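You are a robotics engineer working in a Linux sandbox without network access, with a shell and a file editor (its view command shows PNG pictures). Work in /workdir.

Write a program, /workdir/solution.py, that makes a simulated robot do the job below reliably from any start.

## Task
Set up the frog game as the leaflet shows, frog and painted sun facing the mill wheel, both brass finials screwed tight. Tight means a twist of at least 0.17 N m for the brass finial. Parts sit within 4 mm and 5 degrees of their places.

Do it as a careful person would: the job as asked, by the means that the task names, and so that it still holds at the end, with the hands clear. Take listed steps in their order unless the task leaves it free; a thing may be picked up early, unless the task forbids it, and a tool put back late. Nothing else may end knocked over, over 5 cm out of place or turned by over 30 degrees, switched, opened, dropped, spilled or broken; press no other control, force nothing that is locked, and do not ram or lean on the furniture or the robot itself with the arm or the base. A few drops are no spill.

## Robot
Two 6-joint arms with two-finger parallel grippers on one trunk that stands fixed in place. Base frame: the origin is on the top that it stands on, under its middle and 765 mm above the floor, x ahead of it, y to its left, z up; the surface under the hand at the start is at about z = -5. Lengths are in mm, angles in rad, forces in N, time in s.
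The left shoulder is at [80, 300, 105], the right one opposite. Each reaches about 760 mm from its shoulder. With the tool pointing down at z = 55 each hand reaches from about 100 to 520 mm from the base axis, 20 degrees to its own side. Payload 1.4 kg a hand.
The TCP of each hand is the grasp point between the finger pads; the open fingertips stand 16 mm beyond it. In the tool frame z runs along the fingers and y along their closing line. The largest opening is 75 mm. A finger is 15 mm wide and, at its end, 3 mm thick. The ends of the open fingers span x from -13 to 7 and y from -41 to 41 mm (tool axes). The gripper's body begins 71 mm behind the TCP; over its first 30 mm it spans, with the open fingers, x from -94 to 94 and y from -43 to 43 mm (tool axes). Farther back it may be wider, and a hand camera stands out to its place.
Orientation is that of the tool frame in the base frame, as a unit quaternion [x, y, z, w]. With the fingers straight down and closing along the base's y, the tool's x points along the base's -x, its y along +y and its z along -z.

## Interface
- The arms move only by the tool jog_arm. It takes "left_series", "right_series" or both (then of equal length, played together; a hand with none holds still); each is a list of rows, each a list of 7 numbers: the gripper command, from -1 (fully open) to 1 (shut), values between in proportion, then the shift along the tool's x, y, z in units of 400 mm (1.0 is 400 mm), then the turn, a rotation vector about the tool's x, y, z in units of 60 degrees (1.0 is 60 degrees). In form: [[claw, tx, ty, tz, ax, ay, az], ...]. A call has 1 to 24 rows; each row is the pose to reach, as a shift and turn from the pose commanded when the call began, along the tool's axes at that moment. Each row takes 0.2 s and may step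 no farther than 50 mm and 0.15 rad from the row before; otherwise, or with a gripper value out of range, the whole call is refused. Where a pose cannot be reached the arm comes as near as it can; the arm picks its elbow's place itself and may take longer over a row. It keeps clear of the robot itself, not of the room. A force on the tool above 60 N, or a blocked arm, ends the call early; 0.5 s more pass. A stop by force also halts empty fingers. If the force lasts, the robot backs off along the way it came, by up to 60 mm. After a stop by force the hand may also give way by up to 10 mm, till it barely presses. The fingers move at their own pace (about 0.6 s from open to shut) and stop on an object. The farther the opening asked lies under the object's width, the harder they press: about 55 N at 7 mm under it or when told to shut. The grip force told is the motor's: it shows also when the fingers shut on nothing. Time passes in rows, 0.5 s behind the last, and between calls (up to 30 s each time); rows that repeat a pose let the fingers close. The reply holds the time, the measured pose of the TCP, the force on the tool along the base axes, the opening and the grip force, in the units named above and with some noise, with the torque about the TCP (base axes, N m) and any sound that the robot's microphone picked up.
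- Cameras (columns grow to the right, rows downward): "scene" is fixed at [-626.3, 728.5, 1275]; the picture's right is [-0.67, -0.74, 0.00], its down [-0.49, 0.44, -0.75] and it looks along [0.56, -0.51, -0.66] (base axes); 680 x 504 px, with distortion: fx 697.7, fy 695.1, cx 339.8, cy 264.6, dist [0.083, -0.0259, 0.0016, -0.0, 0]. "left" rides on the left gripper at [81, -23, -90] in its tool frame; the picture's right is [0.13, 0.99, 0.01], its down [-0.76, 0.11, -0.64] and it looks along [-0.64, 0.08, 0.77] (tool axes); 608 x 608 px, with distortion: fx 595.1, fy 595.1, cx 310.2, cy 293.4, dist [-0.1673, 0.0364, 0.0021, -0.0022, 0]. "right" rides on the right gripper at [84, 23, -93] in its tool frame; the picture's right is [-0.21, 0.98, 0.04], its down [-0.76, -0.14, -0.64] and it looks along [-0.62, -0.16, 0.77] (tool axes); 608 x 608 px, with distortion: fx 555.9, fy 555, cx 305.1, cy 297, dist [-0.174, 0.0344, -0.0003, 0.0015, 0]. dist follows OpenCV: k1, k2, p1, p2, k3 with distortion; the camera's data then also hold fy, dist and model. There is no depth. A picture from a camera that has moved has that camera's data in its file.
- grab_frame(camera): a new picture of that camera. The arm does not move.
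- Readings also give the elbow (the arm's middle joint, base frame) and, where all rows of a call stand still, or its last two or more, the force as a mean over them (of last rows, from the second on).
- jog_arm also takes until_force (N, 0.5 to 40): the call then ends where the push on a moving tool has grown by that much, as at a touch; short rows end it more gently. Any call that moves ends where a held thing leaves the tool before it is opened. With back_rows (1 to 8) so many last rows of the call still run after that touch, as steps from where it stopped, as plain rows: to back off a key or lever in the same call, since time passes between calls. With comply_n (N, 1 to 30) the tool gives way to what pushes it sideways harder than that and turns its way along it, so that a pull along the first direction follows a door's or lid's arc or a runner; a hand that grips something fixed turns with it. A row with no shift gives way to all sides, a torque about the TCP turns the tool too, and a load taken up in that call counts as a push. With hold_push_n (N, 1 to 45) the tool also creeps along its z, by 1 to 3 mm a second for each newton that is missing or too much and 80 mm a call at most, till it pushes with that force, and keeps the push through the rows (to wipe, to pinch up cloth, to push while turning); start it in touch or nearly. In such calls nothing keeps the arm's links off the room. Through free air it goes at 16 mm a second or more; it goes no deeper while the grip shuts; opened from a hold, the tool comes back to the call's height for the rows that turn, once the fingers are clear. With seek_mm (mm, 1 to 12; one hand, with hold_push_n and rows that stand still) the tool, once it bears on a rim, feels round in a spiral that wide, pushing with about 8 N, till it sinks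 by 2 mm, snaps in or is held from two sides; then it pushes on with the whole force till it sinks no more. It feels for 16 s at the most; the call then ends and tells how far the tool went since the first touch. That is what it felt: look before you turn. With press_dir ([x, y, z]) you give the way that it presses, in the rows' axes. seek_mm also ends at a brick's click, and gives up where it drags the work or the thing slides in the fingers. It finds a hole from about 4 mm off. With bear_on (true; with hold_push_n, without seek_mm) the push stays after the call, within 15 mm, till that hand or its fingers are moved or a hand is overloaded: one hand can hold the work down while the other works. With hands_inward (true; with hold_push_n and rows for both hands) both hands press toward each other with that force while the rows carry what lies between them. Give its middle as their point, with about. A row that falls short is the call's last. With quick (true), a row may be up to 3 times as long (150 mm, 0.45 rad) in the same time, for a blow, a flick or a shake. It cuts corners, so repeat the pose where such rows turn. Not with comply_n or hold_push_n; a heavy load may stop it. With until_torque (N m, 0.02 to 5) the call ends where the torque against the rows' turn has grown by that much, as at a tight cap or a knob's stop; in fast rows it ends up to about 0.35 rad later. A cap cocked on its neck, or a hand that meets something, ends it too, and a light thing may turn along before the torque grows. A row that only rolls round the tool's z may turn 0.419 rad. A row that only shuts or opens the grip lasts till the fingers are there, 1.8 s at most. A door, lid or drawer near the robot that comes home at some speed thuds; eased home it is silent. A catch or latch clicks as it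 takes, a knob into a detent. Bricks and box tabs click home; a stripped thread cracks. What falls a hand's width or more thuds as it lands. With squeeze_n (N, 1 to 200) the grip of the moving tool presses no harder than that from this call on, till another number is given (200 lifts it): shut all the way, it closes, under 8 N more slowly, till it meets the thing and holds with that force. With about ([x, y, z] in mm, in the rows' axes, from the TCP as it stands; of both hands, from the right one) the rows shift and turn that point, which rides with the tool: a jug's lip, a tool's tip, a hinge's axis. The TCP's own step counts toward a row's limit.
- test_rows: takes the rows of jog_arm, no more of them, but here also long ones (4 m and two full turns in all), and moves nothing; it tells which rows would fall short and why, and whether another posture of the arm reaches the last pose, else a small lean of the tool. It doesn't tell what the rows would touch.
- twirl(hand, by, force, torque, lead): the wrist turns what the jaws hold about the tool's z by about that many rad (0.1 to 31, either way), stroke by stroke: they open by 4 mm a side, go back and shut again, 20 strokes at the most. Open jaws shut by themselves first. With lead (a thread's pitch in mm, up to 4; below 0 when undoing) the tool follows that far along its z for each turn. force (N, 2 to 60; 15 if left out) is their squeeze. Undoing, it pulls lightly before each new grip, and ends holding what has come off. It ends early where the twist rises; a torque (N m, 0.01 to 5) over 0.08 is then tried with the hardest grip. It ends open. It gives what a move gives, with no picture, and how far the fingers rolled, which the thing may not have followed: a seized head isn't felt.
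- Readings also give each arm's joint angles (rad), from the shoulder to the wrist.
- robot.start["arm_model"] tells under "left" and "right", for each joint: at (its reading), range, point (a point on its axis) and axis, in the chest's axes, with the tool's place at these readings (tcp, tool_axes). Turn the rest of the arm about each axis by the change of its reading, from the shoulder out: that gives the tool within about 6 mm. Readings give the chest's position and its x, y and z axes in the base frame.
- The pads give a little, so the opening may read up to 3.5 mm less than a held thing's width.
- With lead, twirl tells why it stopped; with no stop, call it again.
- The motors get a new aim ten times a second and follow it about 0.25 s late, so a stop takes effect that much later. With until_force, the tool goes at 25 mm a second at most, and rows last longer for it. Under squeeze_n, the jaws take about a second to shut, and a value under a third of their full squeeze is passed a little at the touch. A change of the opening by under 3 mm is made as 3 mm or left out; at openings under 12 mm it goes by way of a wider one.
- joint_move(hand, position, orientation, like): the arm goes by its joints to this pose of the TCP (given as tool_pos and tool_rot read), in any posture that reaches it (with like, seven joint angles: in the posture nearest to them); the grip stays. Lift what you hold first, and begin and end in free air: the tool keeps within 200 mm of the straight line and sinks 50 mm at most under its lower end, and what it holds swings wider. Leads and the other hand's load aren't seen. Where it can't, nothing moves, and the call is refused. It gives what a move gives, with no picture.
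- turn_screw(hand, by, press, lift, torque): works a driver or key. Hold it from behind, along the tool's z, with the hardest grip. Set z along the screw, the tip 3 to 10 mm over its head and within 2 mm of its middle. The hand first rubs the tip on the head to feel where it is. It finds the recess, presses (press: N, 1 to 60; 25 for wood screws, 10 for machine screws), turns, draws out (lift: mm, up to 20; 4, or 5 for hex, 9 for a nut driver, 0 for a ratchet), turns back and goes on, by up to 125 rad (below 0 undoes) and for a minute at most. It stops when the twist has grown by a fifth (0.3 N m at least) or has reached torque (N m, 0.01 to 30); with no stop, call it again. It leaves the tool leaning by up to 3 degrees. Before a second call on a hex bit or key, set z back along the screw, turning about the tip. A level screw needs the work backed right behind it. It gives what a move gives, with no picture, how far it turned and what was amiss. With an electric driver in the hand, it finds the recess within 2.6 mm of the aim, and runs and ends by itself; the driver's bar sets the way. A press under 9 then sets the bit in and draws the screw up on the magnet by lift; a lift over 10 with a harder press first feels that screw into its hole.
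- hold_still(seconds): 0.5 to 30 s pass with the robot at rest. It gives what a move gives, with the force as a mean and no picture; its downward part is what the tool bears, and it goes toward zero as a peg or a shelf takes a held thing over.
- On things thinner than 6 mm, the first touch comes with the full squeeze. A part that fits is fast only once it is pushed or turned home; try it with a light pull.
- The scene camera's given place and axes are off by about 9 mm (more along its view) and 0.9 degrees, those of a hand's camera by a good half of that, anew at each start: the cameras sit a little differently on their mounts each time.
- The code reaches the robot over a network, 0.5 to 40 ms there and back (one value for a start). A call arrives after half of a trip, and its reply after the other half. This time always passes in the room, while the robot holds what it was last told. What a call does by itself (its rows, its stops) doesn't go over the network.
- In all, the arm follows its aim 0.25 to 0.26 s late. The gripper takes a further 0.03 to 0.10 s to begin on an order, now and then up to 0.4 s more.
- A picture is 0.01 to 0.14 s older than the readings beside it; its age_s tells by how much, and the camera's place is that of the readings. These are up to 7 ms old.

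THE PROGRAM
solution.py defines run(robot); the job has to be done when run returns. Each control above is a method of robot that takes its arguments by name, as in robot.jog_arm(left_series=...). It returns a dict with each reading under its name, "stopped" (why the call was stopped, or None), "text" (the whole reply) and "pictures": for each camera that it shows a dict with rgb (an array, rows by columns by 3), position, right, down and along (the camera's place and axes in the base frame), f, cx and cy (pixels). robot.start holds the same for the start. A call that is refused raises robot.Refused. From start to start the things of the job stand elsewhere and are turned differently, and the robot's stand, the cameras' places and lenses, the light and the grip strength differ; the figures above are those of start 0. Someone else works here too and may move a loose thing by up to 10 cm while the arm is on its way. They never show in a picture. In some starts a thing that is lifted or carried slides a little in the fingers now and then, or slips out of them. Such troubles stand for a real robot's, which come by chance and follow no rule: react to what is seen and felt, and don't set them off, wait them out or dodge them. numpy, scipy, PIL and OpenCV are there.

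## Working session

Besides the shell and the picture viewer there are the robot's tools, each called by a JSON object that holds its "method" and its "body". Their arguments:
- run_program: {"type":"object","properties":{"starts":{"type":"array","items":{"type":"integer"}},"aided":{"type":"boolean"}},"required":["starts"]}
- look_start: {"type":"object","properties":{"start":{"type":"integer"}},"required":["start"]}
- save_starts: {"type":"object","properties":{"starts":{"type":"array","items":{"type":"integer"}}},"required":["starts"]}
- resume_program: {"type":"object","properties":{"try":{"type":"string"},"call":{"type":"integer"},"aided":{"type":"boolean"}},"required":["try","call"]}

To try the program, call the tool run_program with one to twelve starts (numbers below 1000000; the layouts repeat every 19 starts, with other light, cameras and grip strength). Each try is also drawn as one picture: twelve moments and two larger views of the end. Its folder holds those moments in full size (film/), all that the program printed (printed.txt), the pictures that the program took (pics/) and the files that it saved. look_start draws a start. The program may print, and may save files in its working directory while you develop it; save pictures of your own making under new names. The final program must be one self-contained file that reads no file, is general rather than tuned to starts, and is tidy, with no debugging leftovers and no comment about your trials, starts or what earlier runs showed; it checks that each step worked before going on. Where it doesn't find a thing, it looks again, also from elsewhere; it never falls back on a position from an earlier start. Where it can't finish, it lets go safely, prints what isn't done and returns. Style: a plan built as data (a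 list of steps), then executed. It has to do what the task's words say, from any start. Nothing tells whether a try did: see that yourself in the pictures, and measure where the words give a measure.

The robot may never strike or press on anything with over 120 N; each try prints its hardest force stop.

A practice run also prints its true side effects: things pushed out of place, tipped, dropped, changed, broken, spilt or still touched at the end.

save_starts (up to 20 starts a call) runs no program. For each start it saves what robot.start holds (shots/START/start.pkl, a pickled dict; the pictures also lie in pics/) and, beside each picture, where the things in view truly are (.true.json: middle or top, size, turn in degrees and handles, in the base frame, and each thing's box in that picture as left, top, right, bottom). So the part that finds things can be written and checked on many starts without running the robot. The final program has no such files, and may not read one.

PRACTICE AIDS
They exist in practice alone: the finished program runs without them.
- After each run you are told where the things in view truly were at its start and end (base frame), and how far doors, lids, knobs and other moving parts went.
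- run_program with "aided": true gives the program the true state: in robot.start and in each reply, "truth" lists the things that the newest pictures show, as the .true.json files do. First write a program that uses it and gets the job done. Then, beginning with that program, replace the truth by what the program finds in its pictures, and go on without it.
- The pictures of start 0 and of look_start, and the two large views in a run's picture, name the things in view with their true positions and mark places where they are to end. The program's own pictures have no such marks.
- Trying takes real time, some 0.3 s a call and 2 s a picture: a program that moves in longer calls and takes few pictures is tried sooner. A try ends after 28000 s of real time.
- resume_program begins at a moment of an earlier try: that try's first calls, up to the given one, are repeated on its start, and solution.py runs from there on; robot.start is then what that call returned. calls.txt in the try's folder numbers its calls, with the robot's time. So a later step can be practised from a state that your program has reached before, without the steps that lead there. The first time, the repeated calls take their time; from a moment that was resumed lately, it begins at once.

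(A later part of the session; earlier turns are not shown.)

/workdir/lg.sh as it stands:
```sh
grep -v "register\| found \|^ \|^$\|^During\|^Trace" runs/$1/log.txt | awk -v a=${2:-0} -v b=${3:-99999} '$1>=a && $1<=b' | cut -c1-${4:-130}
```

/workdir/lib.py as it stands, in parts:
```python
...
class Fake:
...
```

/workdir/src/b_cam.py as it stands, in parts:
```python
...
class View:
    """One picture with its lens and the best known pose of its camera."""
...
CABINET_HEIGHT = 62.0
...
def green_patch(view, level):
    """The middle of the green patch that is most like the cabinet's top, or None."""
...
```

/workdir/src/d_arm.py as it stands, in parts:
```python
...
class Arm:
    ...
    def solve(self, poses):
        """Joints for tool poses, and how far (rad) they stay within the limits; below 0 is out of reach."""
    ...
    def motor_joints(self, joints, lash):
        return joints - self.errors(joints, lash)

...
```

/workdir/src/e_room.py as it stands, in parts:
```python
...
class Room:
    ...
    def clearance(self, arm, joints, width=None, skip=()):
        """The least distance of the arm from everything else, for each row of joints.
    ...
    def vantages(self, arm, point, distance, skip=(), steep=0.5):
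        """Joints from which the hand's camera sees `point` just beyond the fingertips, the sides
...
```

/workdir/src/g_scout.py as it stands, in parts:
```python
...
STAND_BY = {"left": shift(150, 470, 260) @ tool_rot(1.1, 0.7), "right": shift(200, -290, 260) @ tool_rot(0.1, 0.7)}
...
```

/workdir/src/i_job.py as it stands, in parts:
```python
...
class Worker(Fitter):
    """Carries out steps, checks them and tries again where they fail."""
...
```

```bash
cd /workdir; cat src/a_base.py src/b_solid.py src/f_find.py
```

```text
"""Sets up the frog game in the leaflet's order.

Lengths are in mm, angles in rad, poses are 4 x 4 matrices.  The cabinet's frame has its
origin in the middle of the green top, x away from the robot and z up.
"""
import contextlib
import copy
import functools
import itertools
from dataclasses import dataclass, field

import cv2
import numpy as np
from scipy.optimize import least_squares
from scipy.sparse.csgraph import dijkstra
from scipy.spatial import ConvexHull
from scipy.spatial.distance import cdist
from scipy.spatial.transform import Rotation

X, Y, Z = np.eye(3)
DEG = np.pi / 180


class Trouble(Exception):
    """A step could not be done as planned."""


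class Lost(Trouble):
    """A part is not where it was thought to be."""

    def __init__(self, thing, why):
        super().__init__(f"the {thing.kind.name} {why}")
        self.thing = thing


# ---------------------------------------------------------------- poses

def frame(rot=None, pos=(0, 0, 0)):
    pose = np.eye(4)
    if rot is not None:
        pose[:3, :3] = rot
    pose[:3, 3] = pos
    return pose


def shift(*pos):
    return frame(None, np.ravel(pos))


def turn(axis, angle=1.0):
    return frame(cv2.Rodrigues(np.asarray(axis, float) * angle)[0])


def twist(v):
    """The pose of a shift v[:3] and a rotation vector v[3:]."""
    return frame(cv2.Rodrigues(np.array(v[3:6], float))[0], v[:3])


def rotvec(pose):
    return Rotation.from_matrix(pose[..., :3, :3]).as_rotvec()


def inv(pose):
    out = np.array(pose)
    out[..., :3, :3] = np.swapaxes(pose[..., :3, :3], -1, -2)
    out[..., :3, 3] = -(out[..., :3, :3] @ pose[..., :3, 3:])[..., 0]
    return out


def apply(pose, points):
    return np.asarray(points, float) @ pose[:3, :3].T + pose[:3, 3]


def about(point, pose):
    """The motion `pose`, carried out about `point`."""
    return shift(point) @ pose @ shift(-np.asarray(point))


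def unit(v):
    return v / (np.linalg.norm(v, axis=-1, keepdims=True) + 1e-12)


def gap(a, b):
    """Distance and angle between two poses."""
    return np.linalg.norm(a[:3, 3] - b[:3, 3]), np.linalg.norm(rotvec(inv(a) @ b))


def in_steps(poses, far, angle):
    """The poses after the first, with more between them wherever a step would be longer than given."""
    steps = []
    for a, b in zip(poses, poses[1:]):
        count = int(np.divide(gap(a, b), (far, angle)).max()) + 1
        steps += [frame((a @ turn(rotvec(inv(a) @ b), u))[:3, :3], a[:3, 3] + u * (b[:3, 3] - a[:3, 3]))
                  for u in np.arange(1, count + 1) / count]
    return steps


def heading(pose):
    return np.arctan2(pose[1, 0], pose[0, 0])


def tool_rot(yaw, pitch, roll=0.0):
    """A tool that points down, pitched toward the direction `yaw`."""
    return turn(Z, yaw) @ turn(Y, np.pi - pitch) @ turn(Z, roll)


def spins(axis, angles):
    """Rotations about the axis 0, 1 or 2 for a whole array of angles."""
    out = np.tile(np.eye(4), np.shape(angles) + (1, 1))
    i, j = (axis + 1) % 3, (axis + 2) % 3
    out[..., i, i] = out[..., j, j] = np.cos(angles)
    out[..., j, i] = np.sin(angles)
    out[..., i, j] = -np.sin(angles)
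    return out



# ---------------------------------------------------------------- shapes

def block(x, y, z):
    return np.array(list(itertools.product(x, y, z)), float)


def tiers(*levels):
    """Oblongs (half length, half width, height) around the z axis."""
    return np.vstack([block((-a, a), (-b, b), (z,)) for a, b, z in levels])


def lathe(*levels, sides=24):
    """Circles (radius, height) around the z axis."""
    a = np.arange(sides) * 2 * np.pi / sides
    return np.vstack([np.c_[r * np.cos(a), r * np.sin(a), np.full(sides, z)] for r, z in levels])


def egg(centre, radii, pitch=0.0):
    ball = lathe(*[(np.sin(a), np.cos(a)) for a in (np.arange(7) + 0.5) * np.pi / 7], sides=14) * 1.015
    return apply(shift(centre) @ turn(Y, pitch), ball * radii)


def slab(outline, low, high):
    """An outline in x and z, drawn out along y."""
    return np.array([(x, y, z) for x, z in outline for y in (low, high)], float)


def mirrored(piece, axis):
    return [piece, piece * (1 - 2 * axis)]


class Solid:
    """A union of convex pieces, each given by its corners, with points along its edges."""

    def __init__(self, pieces, step=2.0):
        self.pieces = pieces
        self.corners = np.vstack(pieces)
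        planes, edges, first = [], [], 0
        for piece in pieces:
            hull = ConvexHull(piece)
            planes.append(np.unique(hull.equations.round(4) + 0.0, axis=0))
            for i, k in itertools.product(range(len(hull.simplices)), range(3)):
                j = hull.neighbors[i, k]
                if j > i and hull.equations[i, :3] @ hull.equations[j, :3] < 0.9999:
                    a, b = first + np.delete(hull.simplices[i], k)
                    length = np.linalg.norm(self.corners[a] - self.corners[b])
                    count = int(length / step + 0.5) or 1
                    edges += [(a, b, (n + 0.5) / count, length / count, *hull.equations[i, :3], *hull.equations[j, :3])
                              for n in range(count)]
            first += len(piece)
        self.planes = np.vstack(planes).astype(np.float32)
        self.starts = np.cumsum([0] + [len(p) for p in planes[:-1]])
        edges = np.array(edges)
        a, b = self.corners[edges[:, 0].astype(int)], self.corners[edges[:, 1].astype(int)]
        points, one, two = a + edges[:, 2:3] * (b - a), edges[:, 4:7], edges[:, 7:10]
        bare = np.all([self.distance(points + 0.1 * unit(way)) > 0.01
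                       for way in (one + two, one - 0.4 * two, two - 0.4 * one)], 0)
        self.points, self.along, self.length = points[bare], unit(b - a)[bare], edges[bare, 3]
        self.one, self.two = one[bare], two[bare]
        self.sharp = (self.one * self.two).sum(1) < 0.75
        self.edges = edges[bare]
        self.middle = (self.corners.min(0) + self.corners.max(0)) / 2
        self.radius = np.linalg.norm(self.corners - self.middle, axis=1).max()

    def distance(self, points):
        """No more than the distance of points from the surface; below 0 inside."""
        height = points.astype(np.float32) @ self.planes[:, :3].T + self.planes[:, 3]
        return np.maximum.reduceat(height, self.starts, -1).min(-1)

    def hides(self, points, eye, margin=-0.15):
        """Whether the solid, grown by `margin`, lies between points and an eye."""
        way = unit(eye - points)
        ahead = ((self.middle - points) * way).sum(1).clip(0)
        near = np.linalg.norm(points + ahead[:, None] * way - self.middle, axis=1) < self.radius + 2 * abs(margin)
        hidden = np.zeros(len(points), bool)
        if near.any():
            height = points[near].astype(np.float32) @ self.planes[:, :3].T + self.planes[:, 3] - np.float32(margin)
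            slope = way[near].astype(np.float32) @ self.planes[:, :3].T
            cut = -height / np.where(np.abs(slope) < 1e-6, 1e-6, slope)
            entry = np.maximum.reduceat(np.where(slope < -1e-6, cut, 0), self.starts, 1)
            leave = np.minimum.reduceat(np.where(slope < -1e-6, np.inf, cut), self.starts, 1)
            within = entry < np.linalg.norm(eye - points[near], axis=1)[:, None]
            hidden[near] = ((leave > np.maximum(entry, 0)) & within).any(1)
        return hidden

    def outline(self, eye):
        """The edge points that show from an eye, and which of them lie on a rim."""
        way = eye - self.points
        one, two = (way * self.one).sum(1) > 0, (way * self.two).sum(1) > 0
        shown = np.flatnonzero((one != two) | (one & self.sharp))
        shown = shown[~self.hides(self.points[shown], eye)]
        return shown, (one != two)[shown]

    @functools.cache
    def sketch(self, side):
        """A fixed number of edge points, spread evenly over the outline that shows from one side."""
        side = unit(np.array(side))
        shown, rim = self.outline(self.middle + (250 + 3 * self.radius) * side)
        total = np.cumsum(self.length[shown] * np.linalg.norm(np.cross(self.along[shown], side), axis=1) * (0.5 + rim))
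        return shown[np.searchsorted(total, (np.arange(48) + 0.5) / 48 * total[-1])]


def edge_profiles(view, uv, normal, offsets):
    """How sharply the colour changes across edge points, at offsets along their normals."""
    line = uv[:, None] + np.r_[offsets[0] - 0.7, offsets, offsets[-1] + 0.7][None, :, None] * normal[:, None]
    aside = 1.5 * normal[:, None, ::-1] * [1, -1]
    colour = sum(sample(view.tones, line + k * aside) for k in (-1, 0, 1)) / 3
    return np.linalg.norm(colour[:, 2:] - colour[:, :-2], axis=2) / 1.4


def shown_edges(view, solid, pose, screens):
    """The solid's edge points that a view shows past the (solid, pose, margin) in `screens`."""
    eye = view.pose[:3, 3]
    index, rim = solid.outline(apply(inv(pose), eye))
    seen = inv(view.pose) @ pose
    local = apply(seen, solid.points[index])
    keep = view.inside(view.pixels(local), 6) & (local[:, 2] > 20)
    for other, placed, margin in screens:
        back = inv(placed)
        keep[keep] = ~other.hides(apply(back @ pose, solid.points[index[keep]]), apply(back, eye), margin)
    index, rim, local = index[keep], rim[keep], local[keep]
    along = solid.along[index] @ seen[:3, :3].T
    uv, normal = pixel_normals(view, local, along, (solid.one + solid.two)[index] @ seen[:3, :3].T)
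    weight = solid.length[index] * np.linalg.norm(np.cross(along, unit(local)), axis=1) * np.where(rim, 1.0, 0.5)
    return index, uv, normal, weight


@dataclass
class Fit:
    pose: np.ndarray
    score: float
    shown: float
    info: np.ndarray = None
    slips: np.ndarray = None

    @property
    def weight(self):
        """The score, marked down where little of the outline showed."""
        return self.score * self.shown / (self.shown + 40)


def fit_solid(views, solid, pose, doubt, screens=(), reaches=(8, 5, 3, 2, 2), wobble=0.6, start=None):
    """Refines a pose on the edges in several views.

    `doubt` is a 6 x 6 matrix whose columns are the twists by which `pose` may be off, and
    each view may be off sideways by `wobble` mm.  The score is the share of the outline
    that the pictures bear out; `shown` is the outline's length in all views.
    """
    count = len(views)
    free, slips = np.zeros(6), np.zeros((count, 2))
    if start is not None:
        step = inv(pose) @ start
        free = np.linalg.lstsq(doubt, np.r_[step[:3, 3], rotvec(step)], rcond=1e-6)[0]
    scales = np.multiply(wobble, [v.focal[0] / np.linalg.norm(v.pose[:3, 3] - pose[:3, 3]) for v in views])
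    for reach in reaches:
        placed, rows = pose @ twist(doubt @ free), []
        offsets = np.arange(-np.ceil(reach / 0.7) - 1, np.ceil(reach / 0.7) + 1.1) * 0.7
        for k, view in enumerate(views):
            index, uv, normal, weight = shown_edges(view, solid, placed, [*screens, *view.screens])
            if len(index) < 4:
                continue
            strength = edge_profiles(view, uv + scales[k] * slips[k], normal, offsets)
            found, height, _ = peak(strength, offsets, np.exp(-0.9 * (offsets / reach) ** 2) / np.sqrt(strength + 0.02))
            seen = inv(view.pose) @ placed
            grad = pose_jacobian(view, apply(seen, solid.points[index]), normal)[:, :3] @ seen[:3, :3]
            jac = np.zeros((len(index), 6 + 2 * count))
            jac[:, :6] = np.c_[grad, np.cross(solid.points[index], grad)] @ doubt
            jac[:, 6 + 2 * k:8 + 2 * k] = scales[k] * normal
            rows.append((jac, found, weight, np.clip((height - view.grain) / (2 * view.grain), 0, 1)))
        if not rows:
            return Fit(placed, 0.0, 0.0, np.eye(6), slips)
        jac, found, weight, trust = (np.concatenate(r) for r in zip(*rows))
        now, step = np.r_[free, slips.ravel()], np.zeros(6 + 2 * count)
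        for _ in range(4):
            pull = weight * trust / (1 + (3 * (jac @ step - found) / reach) ** 2) / reach
            info = (jac.T * pull) @ jac + np.eye(len(now))
            step = np.linalg.solve(info, (jac.T * pull) @ found - now)
        free, slips = free + step[:6], slips + step[6:].reshape(-1, 2)
    agree = trust * np.exp(-0.5 * ((jac @ step - found) / 0.9) ** 2)
    return Fit(pose @ twist(doubt @ free), (weight * agree).sum() / weight.sum(), weight.sum(), info[:6, :6],
               slips * scales[:, None])


def sweep(view, maps, scale, solid, poses, shifts):
    """How much a view speaks for each of several poses of a solid, each shifted in several ways."""
    seen = inv(view.pose) @ poses
    sides = np.rint(8 * unit(inv(seen)[:, :3, 3] - solid.middle)).astype(int)
    index = np.array([solid.sketch(tuple(side)) for side in sides.tolist()])
    turned = np.swapaxes(seen[:, :3, :3], 1, 2)
    local = solid.points[index] @ turned + seen[:, None, :3, 3]
    middle = local.mean((0, 1))
    moves = view.pixels(middle + shifts @ view.pose[:3, :3]) - view.pixels(middle)
    return match(maps, view.pixels(local) / scale, np.cross(local, solid.along[index] @ turned), moves / scale)


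def find_solid(views, solid, poses, span, doubt, screens=(), wobble=0.15):
    """Like fit_solid, for a solid that may lie as far as `span` mm off any of several poses, along each axis."""
    poses, scale = np.reshape(poses, (-1, 4, 4)), int(span / 4) + 1
    shifts = block(*[np.linspace(-span, span, 2 * min(int(2 * span), 8) + 1)] * 3)
    total = -0.02 * (shifts ** 2).sum(1) / span ** 2 + np.zeros((len(poses), 1))
    for view in views:
        total += sweep(view, view.edge_maps(scale, view.open_map()), scale, solid, poses, shifts)
    starts = [shift(shifts[total[k].argmax()]) @ poses[k] for k in np.argsort(-total.max(1))[:4]]
    reaches = (4 * scale, 3 * scale, 3, 2, 2)
    return max((fit_solid(views, solid, start, doubt, screens, reaches, wobble) for start in starts), key=lambda f: f.weight)


# ---------------------------------------------------------------- finding things

BEARERS = ("cabinet", "board", "rack")
PARTS = {"panel": 1, "fence": 2, "post": 2, "wheel": 1, "frog": 1, "bridge": 2, "finial": 2, "fork": 2}
BEHIND_BOARD = block((170, 210, 250), (-240, -200, -160), [0])


def spread(mm, degrees):
    return np.diag(np.r_[np.broadcast_to(mm, 3), np.broadcast_to(degrees, 3) * DEG])


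def spread_about(axes, doubt):
    """A doubt that holds along and about `axes`, which is a pose in the thing's own frame."""
    rot = axes[:3, :3]
    return np.block([[rot, np.cross(axes[:3, 3], rot.T).T], [np.zeros((3, 3)), rot]]) @ doubt


def lying_doubt(kind, pose, mm, degrees):
    """A doubt along the room's axes, about the middle of a thing."""
    return spread_about(inv(pose) @ shift(apply(pose, kind.solid.middle)), spread(mm, degrees))


def ways_to_lie(kind, yaws=None):
    """Poses on the ground at the origin, turned in steps that move the outline by a few mm."""
    poses = []
    for rest in kind.rests:
        reach = np.linalg.norm(apply(rest, kind.solid.corners)[:, :2], axis=1).max()
        alike = sum((rest @ twin @ inv(rest))[2, 2] > 0.999 for twin in kind.twins)
        low, high = yaws or (0, 2 * np.pi / alike)
        poses += [turn(Z, yaw) @ rest for yaw in np.linspace(low, high, int((high - low) * reach / 8) + 2)[:-1]]
    return np.array(poses)


def overlap(one, other):
    """How deep two things would lie in each other."""
    return -min(b.kind.solid.distance(apply(inv(b.pose) @ a.pose, a.kind.core)).min()
                for a, b in ((one, other), (other, one)))


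def likeness(colours, kind):
    """1 for colours that are those of a kind, down to 0 for those far from it."""
    red, green, blue = np.moveaxis(colours + 0.01, -1, 0)
    return np.clip(2 - np.hypot(green / red - kind.tint[0], blue / red - kind.tint[1]) / kind.tint[2], 0, 1)


def colours_at(views, points, screens):
    """The colours of the points, wherever they show."""
    colours = [np.zeros((0, 3))]
    for view in views:
        uv = view.project(points)
        shown = view.inside(uv)
        for solid, pose, _ in [*screens, *view.screens]:
            shown &= ~solid.hides(apply(inv(pose), points), apply(inv(pose), view.pose[:3, 3]), 1.5)
        colours.append(sample(view.image, uv)[shown])
    return np.vstack(colours)


def judged(fit, kind, views, screens):
    """A fit with its score marked down where the colour is not that of the kind."""
    colours = colours_at(views, apply(fit.pose, kind.core), screens)
    fit.score *= 0.5 + 0.5 * likeness(np.median(colours, 0), kind) if len(colours) else 0.5
    return fit


def sun_side(views, pose, screens):
    """Above 0 if the sun is painted on the +y face of a panel at this pose, below 0 if on the other."""
    votes = 0
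    for view in views:
        side = unit(apply(inv(pose), view.pose[:3, 3]) - SUN)[1]
        disc = SUN + block(range(-16, 17, 4), [3 * np.sign(side)], range(-12, 21, 4))
        colours = colours_at([view], apply(pose, disc), screens)
        votes += side * np.where(colours[:, 2] < 0.3 * colours[:, 0], 1, -1).sum()
    return votes


class Finder:
    """Finds things by their outlines in a set of views."""

    SCALE = 3

    def __init__(self, room, views):
        self.room, self.views = room, views
        self.clear = [view.open_map() for view in views]
        self.unknown = [clear[::self.SCALE, ::self.SCALE].copy() for clear in self.clear]
        self.maps = [view.edge_maps(self.SCALE, clear) for view, clear in zip(views, self.clear)]
        for thing in room.things:
            self.strike_out(thing)

    def strike_out(self, thing):
        """Takes the edges that a known thing accounts for out of the maps."""
        solid = thing.kind.solid
        for view, maps, unknown in zip(self.views, self.maps, self.unknown):
            _, uv, normal, _ = shown_edges(view, solid, thing.pose, ())
            u, v = np.rint(uv.T / self.SCALE + MAP_BORDER).astype(int)
            for slant, down, right in itertools.product((-1, 0, 1), range(-2, 3), range(-2, 3)):
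                cells = (slants(normal) + slant) % SLANTS, v + down, u + right
                maps[cells] = maps[cells].clip(None, 0)
            if len(uv) and thing.kind.name not in BEARERS:
                unknown *= view.open_map([(solid, thing.pose, 0.0)])[::self.SCALE, ::self.SCALE]
                maps *= np.pad(unknown, MAP_BORDER)

    def shares(self, spots, radius):
        """For each view and spot, how well the ground round the spot shows."""
        around = radius * 0.5 * block((-1, 0, 1), (-1, 0, 1), (0,)) + 15 * Z
        return np.array([sample(clear, view.project(spots[:, None] + around), cv2.BORDER_CONSTANT).mean(1)
                         * self.room.bare(view.pose[:3, 3], spots + 25 * Z)
                         * np.minimum(1, (300 + 2 * radius) / np.linalg.norm(view.pose[:3, 3] - spots, axis=1))
                         for view, clear in zip(self.views, self.clear)])

    def tinted(self, kind):
        """For each view, a map of what is not yet known and has the colour of a kind."""
        return [cv2.GaussianBlur(likeness(view.image[::self.SCALE, ::self.SCALE], kind) ** 3 * unknown, (0, 0), 2)
                for view, unknown in zip(self.views, self.unknown)]

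    def busy(self, kind, spots, count):
        """The spots where most views show edges in a kind's colour that nothing accounts for."""
        shares, inner = self.shares(spots, 30.0), slice(MAP_BORDER, -MAP_BORDER)
        edges = [sample(cv2.GaussianBlur(maps[:, inner, inner].max(0).clip(0) * (tinted + 0.03), (0, 0), 8),
                        view.project(spots[None] + 15 * Z) / self.SCALE)[0]
                 for view, maps, tinted in zip(self.views, self.maps, self.tinted(kind))]
        return spots[np.argsort(-(shares * np.sqrt(edges)).sum(0) / (shares.sum(0) + 0.7))[:count]]

    def search(self, kind, spots, poses, count):
        """The likeliest of the poses, each tried all over the tiles round some spots."""
        ticks, tinted, found = np.arange(-TILE / 2, TILE / 2, 2.5), self.tinted(kind), []
        core = kind.core[::len(kind.core) // 5 + 1] @ np.swapaxes(poses[:, :3, :3], 1, 2) + poses[:, None, :3, 3]
        tiles = []
        for places in spots[:, None] + block(ticks, ticks, (0,)):
            if kind.name in PARTS:
                places[:, 2] = self.room.level(places)
            high = places[:, 2] > self.room.table + 30
            tiles += [tile for tile in (places[high], places[~high]) if len(tile)]
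        middles = np.array([tile.mean(0) for tile in tiles])
        for tile, middle, share in zip(tiles, middles, self.shares(middles, kind.solid.radius).T):
            best, total = [k for k in np.argsort(-share)[:5] if share[k] > 0.2], np.zeros((len(poses), len(tile)))
            for k in best:
                view = self.views[k]
                uv = view.project(middle + core)[:, :, None] + (view.project(tile) - view.project(middle))
                total += sweep(view, self.maps[k], self.SCALE, kind.solid, shift(middle) @ poses, tile - middle)
                total += 0.2 * sample(tinted[k], uv / self.SCALE).mean(1)
            found += [(total[k].max() / (len(best) + 1), shift(tile[total[k].argmax()]) @ poses[k])
                      for k in np.argsort(-total.max(1))[:3] if len(best) > 1]
        chosen = []
        for _, pose in sorted(found, key=lambda f: -f[0]):
            if len(chosen) < count and not any(far < 10 and angle < 0.3 for far, angle in (gap(pose, p) for p in chosen)):
                chosen.append(pose)
        return chosen

    def refine(self, kind, pose, mm, degrees):
        middle = apply(pose, kind.solid.middle)
        share = self.shares(middle[None] - 15 * Z, kind.solid.radius)[:, 0]
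        views = [self.views[k] for k in np.argsort(-share)[:7] if share[k] > 0.15]
        screens = self.room.screens(middle)
        fit = fit_solid(views, kind.solid, pose, lying_doubt(kind, pose, mm, degrees), screens, (12, 8, 5, 3, 2, 2), 0.9)
        return judged(fit, kind, views, screens)

    def adopt(self, name, fits, least):
        """Adds the best of the fits that lies in no known thing to the room.  Gives the new thing, or None."""
        for fit in sorted(fits, key=lambda f: -f.weight):
            thing = Thing(KINDS[name], fit.pose)
            others = [t for t in self.room.things if t.kind.name not in BEARERS]
            if fit.weight > least and all(overlap(thing, other) < 2 for other in others):
                trace('found', name, fit.weight, thing.middle)
                if name == "panel" and sun_side(self.views, thing.pose, self.room.screens(thing.middle)) < 0:
                    thing.pose = thing.pose @ turn(Z, np.pi)
                self.room.things.append(thing)
                self.strike_out(thing)
                return thing
        return None

    def find_part(self, name, spots, least):
        kind = KINDS[name]
        poses = self.search(kind, self.busy(kind, spots, 40), ways_to_lie(kind), 10)
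        return self.adopt(name, [self.refine(kind, pose, 3, 6) for pose in poses], least)

    def find_fixture(self, kind, spots):
        """Finds a thing that stands on the table, about in line with the cabinet."""
        room = self.room
        ahead = heading(room.of("cabinet")[0].pose)
        spots = np.c_[spots[:, :2], np.full(len(spots), room.table)]
        poses = self.search(kind, spots, ways_to_lie(kind, (ahead - 0.45, ahead + 0.45)), 5)
        return self.adopt(kind.name, [self.refine(kind, pose, (6, 6, 1.5), (0.2, 0.3, 2)) for pose in poses], 0.45)

    def find_at(self, name, pose):
        """Finds a part that stands at about this pose."""
        kind, middle = KINDS[name], apply(pose, KINDS[name].solid.middle)
        views = [self.views[k] for k in np.argsort(-self.shares(middle[None] - 15 * Z, 60.0)[:, 0])[:6]]
        poses = [pose @ about(kind.solid.middle, turn(Z, yaw * DEG)) for yaw in range(-6, 7, 3)]
        doubt = lying_doubt(kind, pose, 3, 2)
        return self.adopt(name, [find_solid(views, kind.solid, poses, 14, doubt, self.room.screens(middle), 0.9)], 0.4)

    def find_rack(self):
        """Finds the rack with the posts, the fences and the panel in it."""
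        rack = self.find_fixture(LADEN_RACK, self.open_ground())
        for name, place in RACK_PLACES if rack else ():
            self.find_at(name, rack.pose @ place)

    def open_ground(self):
        """The spots where a board would lie clear of the known ones."""
        spots = self.room.spots()
        for thing in self.room.things:
            if thing.kind.name in BEARERS:
                spots = spots[(np.abs(apply(inv(thing.pose), spots)[:, :2]) > thing.kind.bounds[0, 1, :2] + [130, 95]).any(1)]
        return spots

    def find_fixtures(self):
        """Finds the big things that are not yet known.  Gives whether none is missing."""
        room = self.room
        if not room.of("board"):
            self.find_fixture(KINDS["board"], self.open_ground())
        if not room.of("rack"):
            self.find_rack()
        if not room.of("leaflet"):
            self.find_fixture(KINDS["leaflet"], apply(room.of("cabinet")[0].pose, BEHIND_BOARD))
        return all(room.of(name) for name in ("board", "rack", "leaflet"))

    def find_parts(self, spots, least):
        """Finds the parts that are not yet known.  Gives whether none is missing."""
        for name, count in PARTS.items():
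            while len(self.room.of(name)) < count and self.find_part(name, spots, least):
                pass
        return all(len(self.room.of(name)) == count for name, count in PARTS.items())
```

```bash
cd /workdir; sed -n 1,110p src/b_cam.py; cat mv.py lib.py; cat runs/039_start33/log.txt | head -30; tail -5 mon.txt
```

```text
# ---------------------------------------------------------------- pictures

SLANTS, MAP_BORDER = 12, 52


class View:
    """One picture with its lens and the best known pose of its camera."""

    def __init__(self, picture, arm=None):
        self.rgb = np.asarray(picture["rgb"])
        self.size = np.array(self.rgb.shape[1::-1])
        self.focal = np.array([picture["f"], picture.get("fy", picture["f"])])
        self.centre = np.array([picture["cx"], picture["cy"]])
        self.dist = np.array(picture.get("dist", np.zeros(5)), float)
        axes = np.array([picture["right"], picture["down"], picture["along"]]).T
        self.told = frame(Rotation.from_matrix(axes).as_matrix(), picture["position"])
        self.pose = self.told
        self.arm = arm
        self.joints = self.lash = None
        self.width = 75.0
        self.on_cabinet = None
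        self.screens = []
        self.cache = {}

    @property
    def image(self):
        if "image" not in self.cache:
            self.cache["image"] = cv2.GaussianBlur(self.rgb.astype(np.float32) / 255, (0, 0), 0.8)
        return self.cache["image"]

    @property
    def tones(self):
        """Brightness and two hues, on scales on which light and shade count little."""
        if "tones" not in self.cache:
            mix = np.array([[0.33, 0.33, 0.33], [0.7, -0.7, 0], [0.35, 0.35, -0.7]], np.float32)
            self.cache["tones"] = np.log(self.image + 0.12) @ mix.T
        return self.cache["tones"]

    @property
    def grain(self):
        """The slope of the tones that noise alone gives."""
        if "grain" not in self.cache:
            steps = np.linalg.norm(self.tones[::4, 2:] - self.tones[::4, :-2], axis=2) / 2
            self.cache["grain"] = 0.004 + float(np.median(steps))
        return self.cache["grain"]

    def open_map(self, screens=()):
        """0 where a gripper or one of the (solid, pose, margin) in `screens` fills the picture, else 1."""
        uv = np.stack(np.meshgrid(*[np.arange(3, n, 6) for n in self.size]), -1)
        eye = self.pose[:3, 3]
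        points, clear = eye + 900 * self.rays(uv), np.ones(uv.shape[:2], np.float32)
        for solid, pose, margin in [*self.screens, *screens]:
            clear.flat[solid.hides(apply(inv(pose), points), apply(inv(pose), eye), margin)] = 0
        return cv2.resize(cv2.erode(clear, np.ones((3, 3))), self.size)

    def edge_maps(self, scale, clear=1.0):
        """For each of several directions, how much an edge across it speaks for an outline there.

        The maps have one cell for `scale` pixels, and a border of MAP_BORDER cells.
        """
        du, dv = (cv2.Sobel(self.tones, cv2.CV_32F, *order, scale=1 / 8) for order in ((1, 0), (0, 1)))
        uu, uv, vv = (cv2.transform(product, np.ones((1, 3))) for product in (du * du, du * dv, dv * dv))
        slopes = [np.sqrt(np.abs(c * c * uu + 2 * c * s * uv + s * s * vv))
                  for c, s in np.float32([(np.cos(a), np.sin(a)) for a in np.arange(SLANTS) * np.pi / SLANTS])]
        maps = []
        for across, along in zip(slopes, slopes[SLANTS // 2:] + slopes[:SLANTS // 2]):
            crest = across / (cv2.dilate(across, np.ones((3, 3))) + 1e-6)
            edge = np.clip((across - 1.5 * along - self.grain) / (2.5 * self.grain), 0, 1) * crest * crest
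            edge = cv2.GaussianBlur(cv2.dilate(edge, np.ones((scale | 1,) * 2)), (0, 0), 0.6 * scale)
            maps.append(edge[::scale, ::scale])
        chance = 0.1 + 0.8 * cv2.GaussianBlur(np.mean(maps, 0), (0, 0), 4)
        maps = (maps - chance) * np.broadcast_to(np.float32(clear), uu.shape)[::scale, ::scale]
        return np.pad(maps, [(0, 0), (MAP_BORDER,) * 2, (MAP_BORDER,) * 2])

    def pixels(self, local):
        """Pixels of points given in the camera's frame."""
        depth = np.maximum(local[..., 2], 1e-3)
        x, y = local[..., 0] / depth, local[..., 1] / depth
        k1, k2, p1, p2, k3 = self.dist
        r = np.minimum(x * x + y * y, 1.2)
        g = 1 + r * (k1 + r * (k2 + r * k3))
        x, y = np.clip(x, -30, 30), np.clip(y, -30, 30)
        bent = np.stack([x * g + 2 * p1 * x * y + p2 * (r + 2 * x * x),
                         y * g + p1 * (r + 2 * y * y) + 2 * p2 * x * y], -1)
        return bent * self.focal + self.centre

    def project(self, points):
        return self.pixels(apply(inv(self.pose), points))

    def inside(self, uv, border=3):
        return (uv > border).all(-1) & (uv < self.size - 1 - border).all(-1)

    def rays(self, uv):
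        lens = np.array([[self.focal[0], 0, self.centre[0]], [0, self.focal[1], self.centre[1]], [0, 0, 1]])
        flat = cv2.undistortPointsIter(np.array(uv, float).reshape(-1, 1, 2), lens, self.dist,
                                       None, None, (3, 30, 1e-8)).reshape(-1, 2)
        return np.c_[flat, np.ones(len(flat))] @ self.pose[:3, :3].T

    def on_level(self, uv, z):
        rays = self.rays(uv)
        return self.pose[:3, 3] + rays * ((z - self.pose[2, 3]) / np.minimum(rays[:, 2], -1e-3))[:, None]


def sample(image, uv, border=cv2.BORDER_REPLICATE):
    flat = uv.reshape(-1, uv.shape[-2], 2).astype(np.float32)
    out = cv2.remap(image, flat[..., 0], flat[..., 1], cv2.INTER_LINEAR, borderMode=border)
    return out.reshape(uv.shape[:-1] + image.shape[2:])


from mfit import *
@functools.cache
def files(t):
    F=sorted(glob.glob(f'/workdir/runs/{t}/pics/*.png'),key=lambda f:int(f.split('/')[-1].split('_')[0])); F=[f for f in F if '/000_' not in f]
    return dict(zip([r[1] for r in records(t) if r[0]=='view'][::-1],F[::-1]))
@functools.cache
def records(t):
    f=open(f'/workdir/runs/{t}/meta.pkl','rb'); out=[]
    while True:
        try: out.append(pickle.load(f))
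        except Exception: return out
w0=Worker(Fake(0)); CAMS=dict(left=w0.right.camera_solid,right=w0.left.camera_solid)
def view_of(t,d):
    v=View.__new__(View); v.__dict__.update(d); v.cache={}; v.arm=type('A',(),dict(name=d['hand']))
    v.rgb=cv2.imread(files(t)[d['n']])[...,::-1].copy()
    v.screens=[([gripper_solid(round(d['width'])),gripper_solid(round((d.get('widths') or [30])[0])),CAMS[d['hand']]][k],T,1.0+2*(k>0)) for k,T in enumerate(d['tools'])]; return v
def views_of(t,a,b): return [view_of(t,r[2]) for r in records(t) if r[0]=='view' and a<=r[1]<=b]
def state_of(t,n):
    w=Worker(Fake(0)); load_state(w,f'/workdir/runs/{t}/s{n}.pkl')
    for a in w.arms: a.motors=a.motor_joints(a.solve(STAND_BY[a.name])[0],0)
    return w
if __name__=='__main__':
    t=sys.argv[1]; size=int(sys.argv[2]); ims=[]; RR=records(t)
    for n in sys.argv[3:]:
        if n[0]=='v': ims+=[upright(v,size) for v in views_of(t,*[int(x) for x in (n[1:].split('-')*2)[:2]])]; continue
        _,_,D,name,pose,slips,score,things=[r for r in RR if r[0]=='fit' and r[1]==int(n)][-1]; S=KINDS[name].solid
        ims+=[draw(view_of(t,d),S,pose,S.radius*1.3+8,size,sl) for d,sl in zip(D,slips)]
    sheet(ims,min(len(ims),1500//size))
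import glob
exec(''.join(open(f).read() for f in sorted(glob.glob('/workdir/src/[a-x]_*.py')))+open('/workdir/dev.py').read())
class Fake:
    def __init__(s,n): s.start=pickle.load(open(f'/workdir/shots/{n}/start.pkl','rb'))
def survey_of(s):
    w=Worker(Fake(s)); load_state(w,f'/workdir/sv/n{s}.pkl'); V,_=undump(f'/workdir/sv/{s}.pkl'); R=w.right
    for v in V: v.arm=R; v.pose=R.forward(R.true_joints(v.joints,v.lash))@R.mount; v.screens=[(gripper_solid(round(v.width)),v.pose@inv(R.mount),1.0)]
    T={}
    for n,L in pickle.load(open(f'/workdir/sv/t{s}.pkl','rb')):
        for t in L:
            k='rack' if t['name']=='fence board' else t['name'].split()[-1]
            if all(np.linalg.norm(np.subtract(x['centre'],t['centre']))>6 for x in T.setdefault(k,[])): T[k].append(t)
    c=T['cabinet'][0]; W=w.cabinet.pose@inv(shift(*c['centre'][:2],c['foot_top_z'][1])@turn(Z,(c['yaw']+90)*DEG))
    return w,V,T,W
def upright(v,size):
    up=(inv(v.pose)[:3,:3]@Z)[:2]; k=int(round(np.arctan2(up[0],-up[1])/(np.pi/2)))%4
    return cv2.resize(np.rot90(v.rgb[...,::-1],k).copy(),(size,size),interpolation=cv2.INTER_AREA)
def room_of(s):
    w=Worker(Fake(s)); load_state(w,f'/workdir/sv/d{s}.pkl'); w.room.keep_out(w.cabinet.pose,BEHIND_CABINET)
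    for a in w.arms: a.motors=a.motor_joints(a.solve(STAND_BY[a.name])[0],0)
    return w
5 Traceback (most recent call last):
  File "solution.py", line 2395, in run
    try: main(robot)
         ~~~~^^^^^^^
  File "solution.py", line 2413, in main
    steps(fresh(robot),range(13))
          ~~~~~^^^^^^^
  File "solution.py", line 2403, in fresh
    w=Worker(robot); W_.append(w); w.calibrate(); w.take_stock(); return w
                                   ~~~~~~~~~~~^^
  File "solution.py", line 1776, in calibrate
    views = [self.find_cabinet()]
             ~~~~~~~~~~~~~~~~~^^
  File "solution.py", line 1745, in find_cabinet
    views.append(self.look(arm, point, 380, views[-1:]))
                 ~~~~~~~~~^^^^^^^^^^^^^^^^^^^^^^^^^^^^^
  File "solution.py", line 1686, in look
    self.visit(arm, np.vstack(options), np.concatenate(costs))
    ~~~~~~~~~~^^^^^^^^^^^^^^^^^^^^^^^^^^^^^^^^^^^^^^^^^^^^^^^^
  File "solution.py", line 1655, in visit
    raise Trouble(f"the {arm.name} arm finds no place to look from")
<run_path>.Trouble: the right arm finds no place to look from

13:24:36 991 0.00 14 15 3 2 757 
13:26:36 986 0.00 14 15 3 2 757 
13:28:36 984 0.00 14 15 3 2 757 
13:30:36 985 0.00 14 15 3 2 757 
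13:32:36 282 0.01 14 
```

{"method": "save_starts", "body": {"starts": [33]}}

```text
shots/33: start.pkl, pics/000_scene.true.json, pics/000_right.true.json, pics/000_left.true.json
```

```bash
cd /workdir; ls shots; ls runs/039_start33; cat runs/039_start33/calls.txt | cut -c1-300; sed -n 110,260p src/b_cam.py | grep -n "def " ; cat t8.py
```

```text
0
1
10
11
12
13
14
15
16
17
18
19
2
20
22
3
33
38
4
5
6
7
8
9
calls.txt
film
film.png
log.txt
meta.pkl
pics
printed.txt
solution.py
1 2.0 s jog_arm
2 4.5 s jog_arm
3 6.4 s jog_arm
4 11.0 s jog_arm
5 11.7 s jog_arm
2:def slants(normal):
6:def match(maps, uv, normal, moves):
15:def pixel_normals(view, local, along, outward):
24:def pose_jacobian(view, local, normal):
31:def peak(strength, offsets, weight):
49:def cabinet_edges():
53:    def circle(x, y, r, z, count, kind):
57:    def oblong(x, y, a, b, count, kind):
80:def fit_cabinet(view, seen, reaches, doubt, bare):
110:def green_patch(view, level):
119:def guess_cabinet(view, seen, span=230):
146:        def misses(v):
from lib import *
for s in map(int,sys.argv[1:]):
    w=room_of(s); room=w.room; R=w.right; cab=w.cabinet.pose; out=[]; t0=time.time()
    for st in PLAN:
        name=st.part
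        if not [t for t in room.of(name) if t.seat is None]: continue
        th=w.loose(name); K=th.kind; goals=np.array([cab@st.seat@t@g for g in st.way.goals for t in K.twins]); txt=name[:3]+'%d:'%np.linalg.norm(th.middle[:2]-R.base[:2]); hop=0
        try:
            for hop in range(4):
                m=room.next_move(R,th,goals,st.way.above or [K.rise])
                a=np.arccos(-(th.pose@m.grip)[2,2])/DEG; b=np.arccos(-(m.pose@m.grip)[2,2])/DEG
                txt+='[%d %.0f/%.0f %s%.1f]'%(m.width,a,b,'p%.1f '%m.pick.cost if m.pick.cost else '',m.cost); th.pose=m.pose
                if m.goal is not None: break
            if name in('panel','fence'): txt+='x%.0f g%d'%(apply(m.grip,PAD*Z)[0],m.goal)
            if name=='finial': out.append('n%d'%len(w.strokes(apply(cab,st.seat[:3,3]))))
        except Trouble as e: txt+='XX'+('pick' if 'where' in str(e) else 'goal')
        th.pose=cab@st.seat; th.seat=st.seat
        if name in('panel','fence') or 'XX' in txt: out.append(txt)
    print(s,' '.join(out),'%.0fs'%(time.time()-t0))
```

```bash
cd /workdir; sed -n 219,228p src/b_cam.py; cat > t41.py <<'E'
from lib import *
for s in list(range(21))+[22,33,38]:
    w=Worker(Fake(s))
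    for a in w.arms: a.motors=a.motor_joints(a.solve(STAND_BY[a.name])[0],0)
    h=green_patch(View(w.robot.start['pictures']['scene']),CABINET_HEIGHT-5)
    import json
    T=json.load(open(f'shots/{s}/pics/000_scene.true.json'))
    T=T if isinstance(T,list) else T.get('things',T)
    c=[t for t in T if 'cabinet' in t['name']]
    print(s,h,c[0].get('centre') if c else None,[len(w.room.vantages(w.right,h,380*f,(),0.5)[0]) for f in (1,1.35,1.8)] if h is not None else None, w.room.clearance(w.right,w.right.joints))
E
python3 t41.py
```

```text
def green_patch(view, level):
    """The middle of the green patch that is most like the cabinet's top, or None."""
    grid = np.stack(np.meshgrid(np.arange(100, 700, 4.0), np.arange(-600, 300, 4.0), [level]), -1)[:, :, 0]
    r, g, b = np.moveaxis(sample(view.image, view.project(grid), cv2.BORDER_CONSTANT), -1, 0)
    green = np.clip((g - np.maximum(r, b)) / (g + 0.05) / 0.06, 0, 1)
    share = cv2.GaussianBlur(cv2.blur(green, (64, 71), borderType=cv2.BORDER_CONSTANT), (0, 0), 3)
    return grid.reshape(-1, 3)[share.argmax()] if share.max() > 0.1 else None


def guess_cabinet(view, seen, span=230):
0 [ 400. -168.   57.] [431.0, -191.0, 26.0] [20, 0, 0] [36.]
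1 [ 452. -248.   57.] [439.0, -249.0, 31.0] [37, 0, 0] [36.]
2 [ 508. -196.   57.] [472.0, -211.0, 27.0] [59, 2, 0] [36.]
3 [ 416. -328.   57.] [400.0, -336.0, 27.0] [11, 0, 0] [36.]
4 [ 396. -328.   57.] [377.0, -324.0, 31.0] [5, 0, 0] [36.]
5 [ 456. -228.   57.] [441.0, -208.0, 29.0] [40, 0, 0] [36.]
6 [ 444. -264.   57.] [431.0, -278.0, 28.0] [27, 0, 0] [36.]
7 [ 460. -184.   57.] [451.0, -186.0, 27.0] [48, 0, 0] [36.]
8 [ 456. -248.   57.] [448.0, -241.0, 27.0] [39, 0, 0] [36.]
9 [ 432. -336.   57.] [440.0, -316.0, 22.0] [22, 0, 0] [36.]
10 [ 408. -260.   57.] [404.0, -251.0, 30.0] [9, 0, 0] [36.]
11 [ 428. -236.   57.] [424.0, -223.0, 21.0] [22, 0, 0] [36.]
12 [ 444. -276.   57.] [440.0, -259.0, 26.0] [32, 0, 0] [36.]
13 [ 440. -260.   57.] [437.0, -263.0, 23.0] [20, 0, 0] [36.]
14 [ 400. -336.   57.] [357.0, -353.0, 30.0] [6, 0, 0] [36.]
15 [ 460. -296.   57.] [449.0, -294.0, 23.0] [38, 0, 0] [36.]
16 [ 468. -188.   57.] [445.0, -173.0, 21.0] [56, 0, 0] [36.]
17 [ 440. -276.   57.] [427.0, -287.0, 26.0] [27, 0, 0] [36.]
18 [ 468. -256.   57.] [455.0, -252.0, 30.0] [43, 0, 0] [36.]
19 [ 428. -172.   57.] [431.0, -191.0, 26.0] [33, 0, 0] [36.]
20 [ 464. -256.   57.] [439.0, -249.0, 31.0] [43, 0, 0] [36.]
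22 [ 424. -320.   57.] [400.0, -336.0, 27.0] [13, 0, 0] [36.]
33 [ 380. -368.   57.] [357.0, -353.0, 30.0] [0, 0, 0] [36.]
38 [ 420. -188.   57.] [431.0, -191.0, 26.0] [23, 0, 0] [36.]
```

View /workdir/shots/33/pics/000_scene.png

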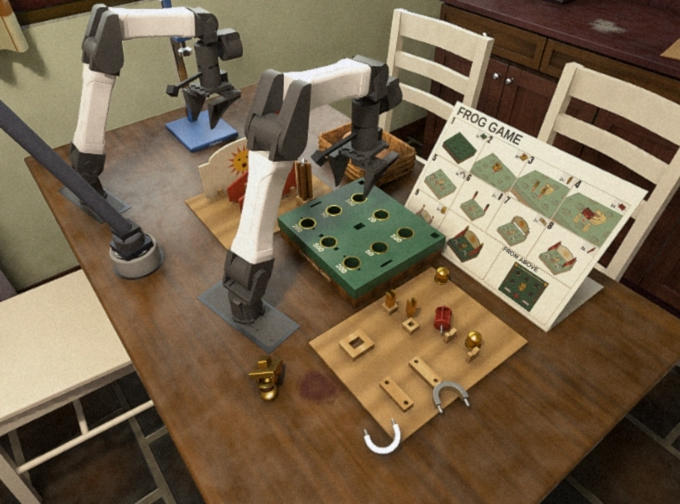

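```bash
cd /workdir; cat > t41.py <<'E'
from lib import *
w=Worker(Fake(33)); print(w.right.base)
for a in w.arms: a.motors=a.motor_joints(a.solve(STAND_BY[a.name])[0],0)
for x in (320,350,380,420,460,520):
  for y in (-400,-300,-150):
    h=np.array([x,y,57.]); d=np.linalg.norm((h-w.right.base)[:2])
    print(h,int(d),[len(w.room.vantages(w.right,h,f,(),0.5)[0]) for f in (380,min(380,d),min(380,1.1*d))])
E
python3 t41.py; sh lg.sh 039_start19 0 99999 150 | grep -A40 "step 8" | head -60
```

```text
[  60. -300.  105.]
[ 320. -400.   57.] 278 [0, 63, 5]
[ 320. -300.   57.] 260 [0, 71, 6]
[ 320. -150.   57.] 300 [0, 16, 6]
[ 350. -400.   57.] 306 [0, 29, 7]
[ 350. -300.   57.] 290 [0, 48, 4]
[ 350. -150.   57.] 326 [1, 22, 6]
[ 380. -400.   57.] 335 [2, 28, 8]
[ 380. -300.   57.] 320 [0, 19, 8]
[ 380. -150.   57.] 353 [9, 27, 9]
[ 420. -400.   57.] 373 [20, 20, 20]
[ 420. -300.   57.] 360 [15, 22, 15]
[ 420. -150.   57.] 390 [32, 32, 32]
[ 460. -400.   57.] 412 [46, 46, 46]
[ 460. -300.   57.] 400 [33, 33, 33]
[ 460. -150.   57.] 427 [44, 44, 44]
[ 520. -400.   57.] 470 [57, 57, 57]
[ 520. -300.   57.] 460 [61, 61, 61]
[ 520. -150.   57.] 483 [59, 59, 59]
701 ## step 8 panel
711  examine panel 0.81 1642.33 (0.54 0.00) 1.22
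711  move 4 3.08 0
715  take panel 6 0.76 259.41 [-0.6 -0.3 0.5]
717   shut 5.30 [0.3 -0.4 -1.2]
718   lift 0 0 [-6.5 1.7 18.6]
719   lift 1.50 0 [-7.3 1.7 21.8]
719 TROUBLE a place is out of the right arm's reach
723   set down [1.7 -0.8 14.5]
735  examine panel 0.15 1745.29 (5.34 0.02) 1.16
735 LOST the panel is not where it was
757 survey 7 314 [41.0 0.0 0.0 0.0]
794 survey 15 449 [125.0 7.0 0.0 0.0]
844 survey 20 754 [126.0 157.0 53.0 32.0]
852  examine panel 0.38 1990.00 (12.32 0.03) 1.16
852 LOST the panel is not where it was
861 survey 3 89 [16.0 0.0 0.0 0.0]
886 survey 9 566 [73.0 3.0 0.0 0.0]
935 survey 20 659 [112.0 158.0 78.0 20.0]
935 TROUBLE a panel is not to be found
945 survey 3 89 [16.0 0.0 0.0 0.0]
970 survey 10 609 [76.0 0.0 0.0 0.0]
1022 survey 20 719 [130.0 157.0 61.0 20.0]
1031  examine panel 0.34 1703.88 (11.15 0.02) 0.60
1031 LOST the panel is not where it was
1045 survey 5 8 [16.0 4.0 2.0 2.0]
1075 survey 11 246 [74.0 4.0 0.0 0.0]
1124 survey 20 688 [113.0 160.0 84.0 11.0]
1124 TROUBLE a panel is not to be found
1138 survey 5 8 [16.0 4.0 2.0 2.0]
1168 survey 11 253 [73.0 5.0 0.0 0.0]
1221 survey 20 692 [110.0 155.0 93.0 10.0]
1221 TROUBLE a panel is not to be found
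1235 survey 5 8 [16.0 4.0 2.0 2.0]
1260 survey 10 251 [70.0 8.0 0.0 0.0]
1311 survey 20 860 [121.0 173.0 58.0 16.0]
1311 TROUBLE a panel is not to be found
1311 FAILED 8 a panel is not to be found
1311 ## end
```

```bash
cd /workdir; ls runs | tr '\n' ' '; for r in runs/*_start0 runs/*_start11; do [ -f $r/log.txt ] && grep -A8 "take panel" $r/log.txt | grep -v register | cut -c1-110 | sed "s|^|$(basename $r) |" | head -10; done; python3 mv.py 039_start19 500 711 715 v735-735
```

```text
002_start1 003_start0 005_start0 006_start17 007_start17 008_start0 008_start15 008_start7 009_start2 010_start0 010_start8 011_start5 012_start5 013_start5 014_start0 015_start0 016_start0 017_start0 018_start0 019_start0 020_start0 021_start0 022_start0 023_start0 024_start0 025_start0 026_start0 027_start0 028_start1 028_start2 028_start3 028_start4 029_start3 030_start3 030_start4 031_start0 031_start1 031_start12 031_start14 031_start2 031_start6 031_start8 031_start9 032_start10 032_start11 032_start13 032_start15 032_start16 032_start17 032_start18 032_start5 032_start7 033_start0 033_start10 033_start3 034_start0 034_start10 034_start14 034_start3 035_start0 035_start10 035_start14 036_start10 037_start10 038_start10 039_start19 039_start21 039_start22 039_start25 039_start27 039_start33 
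```

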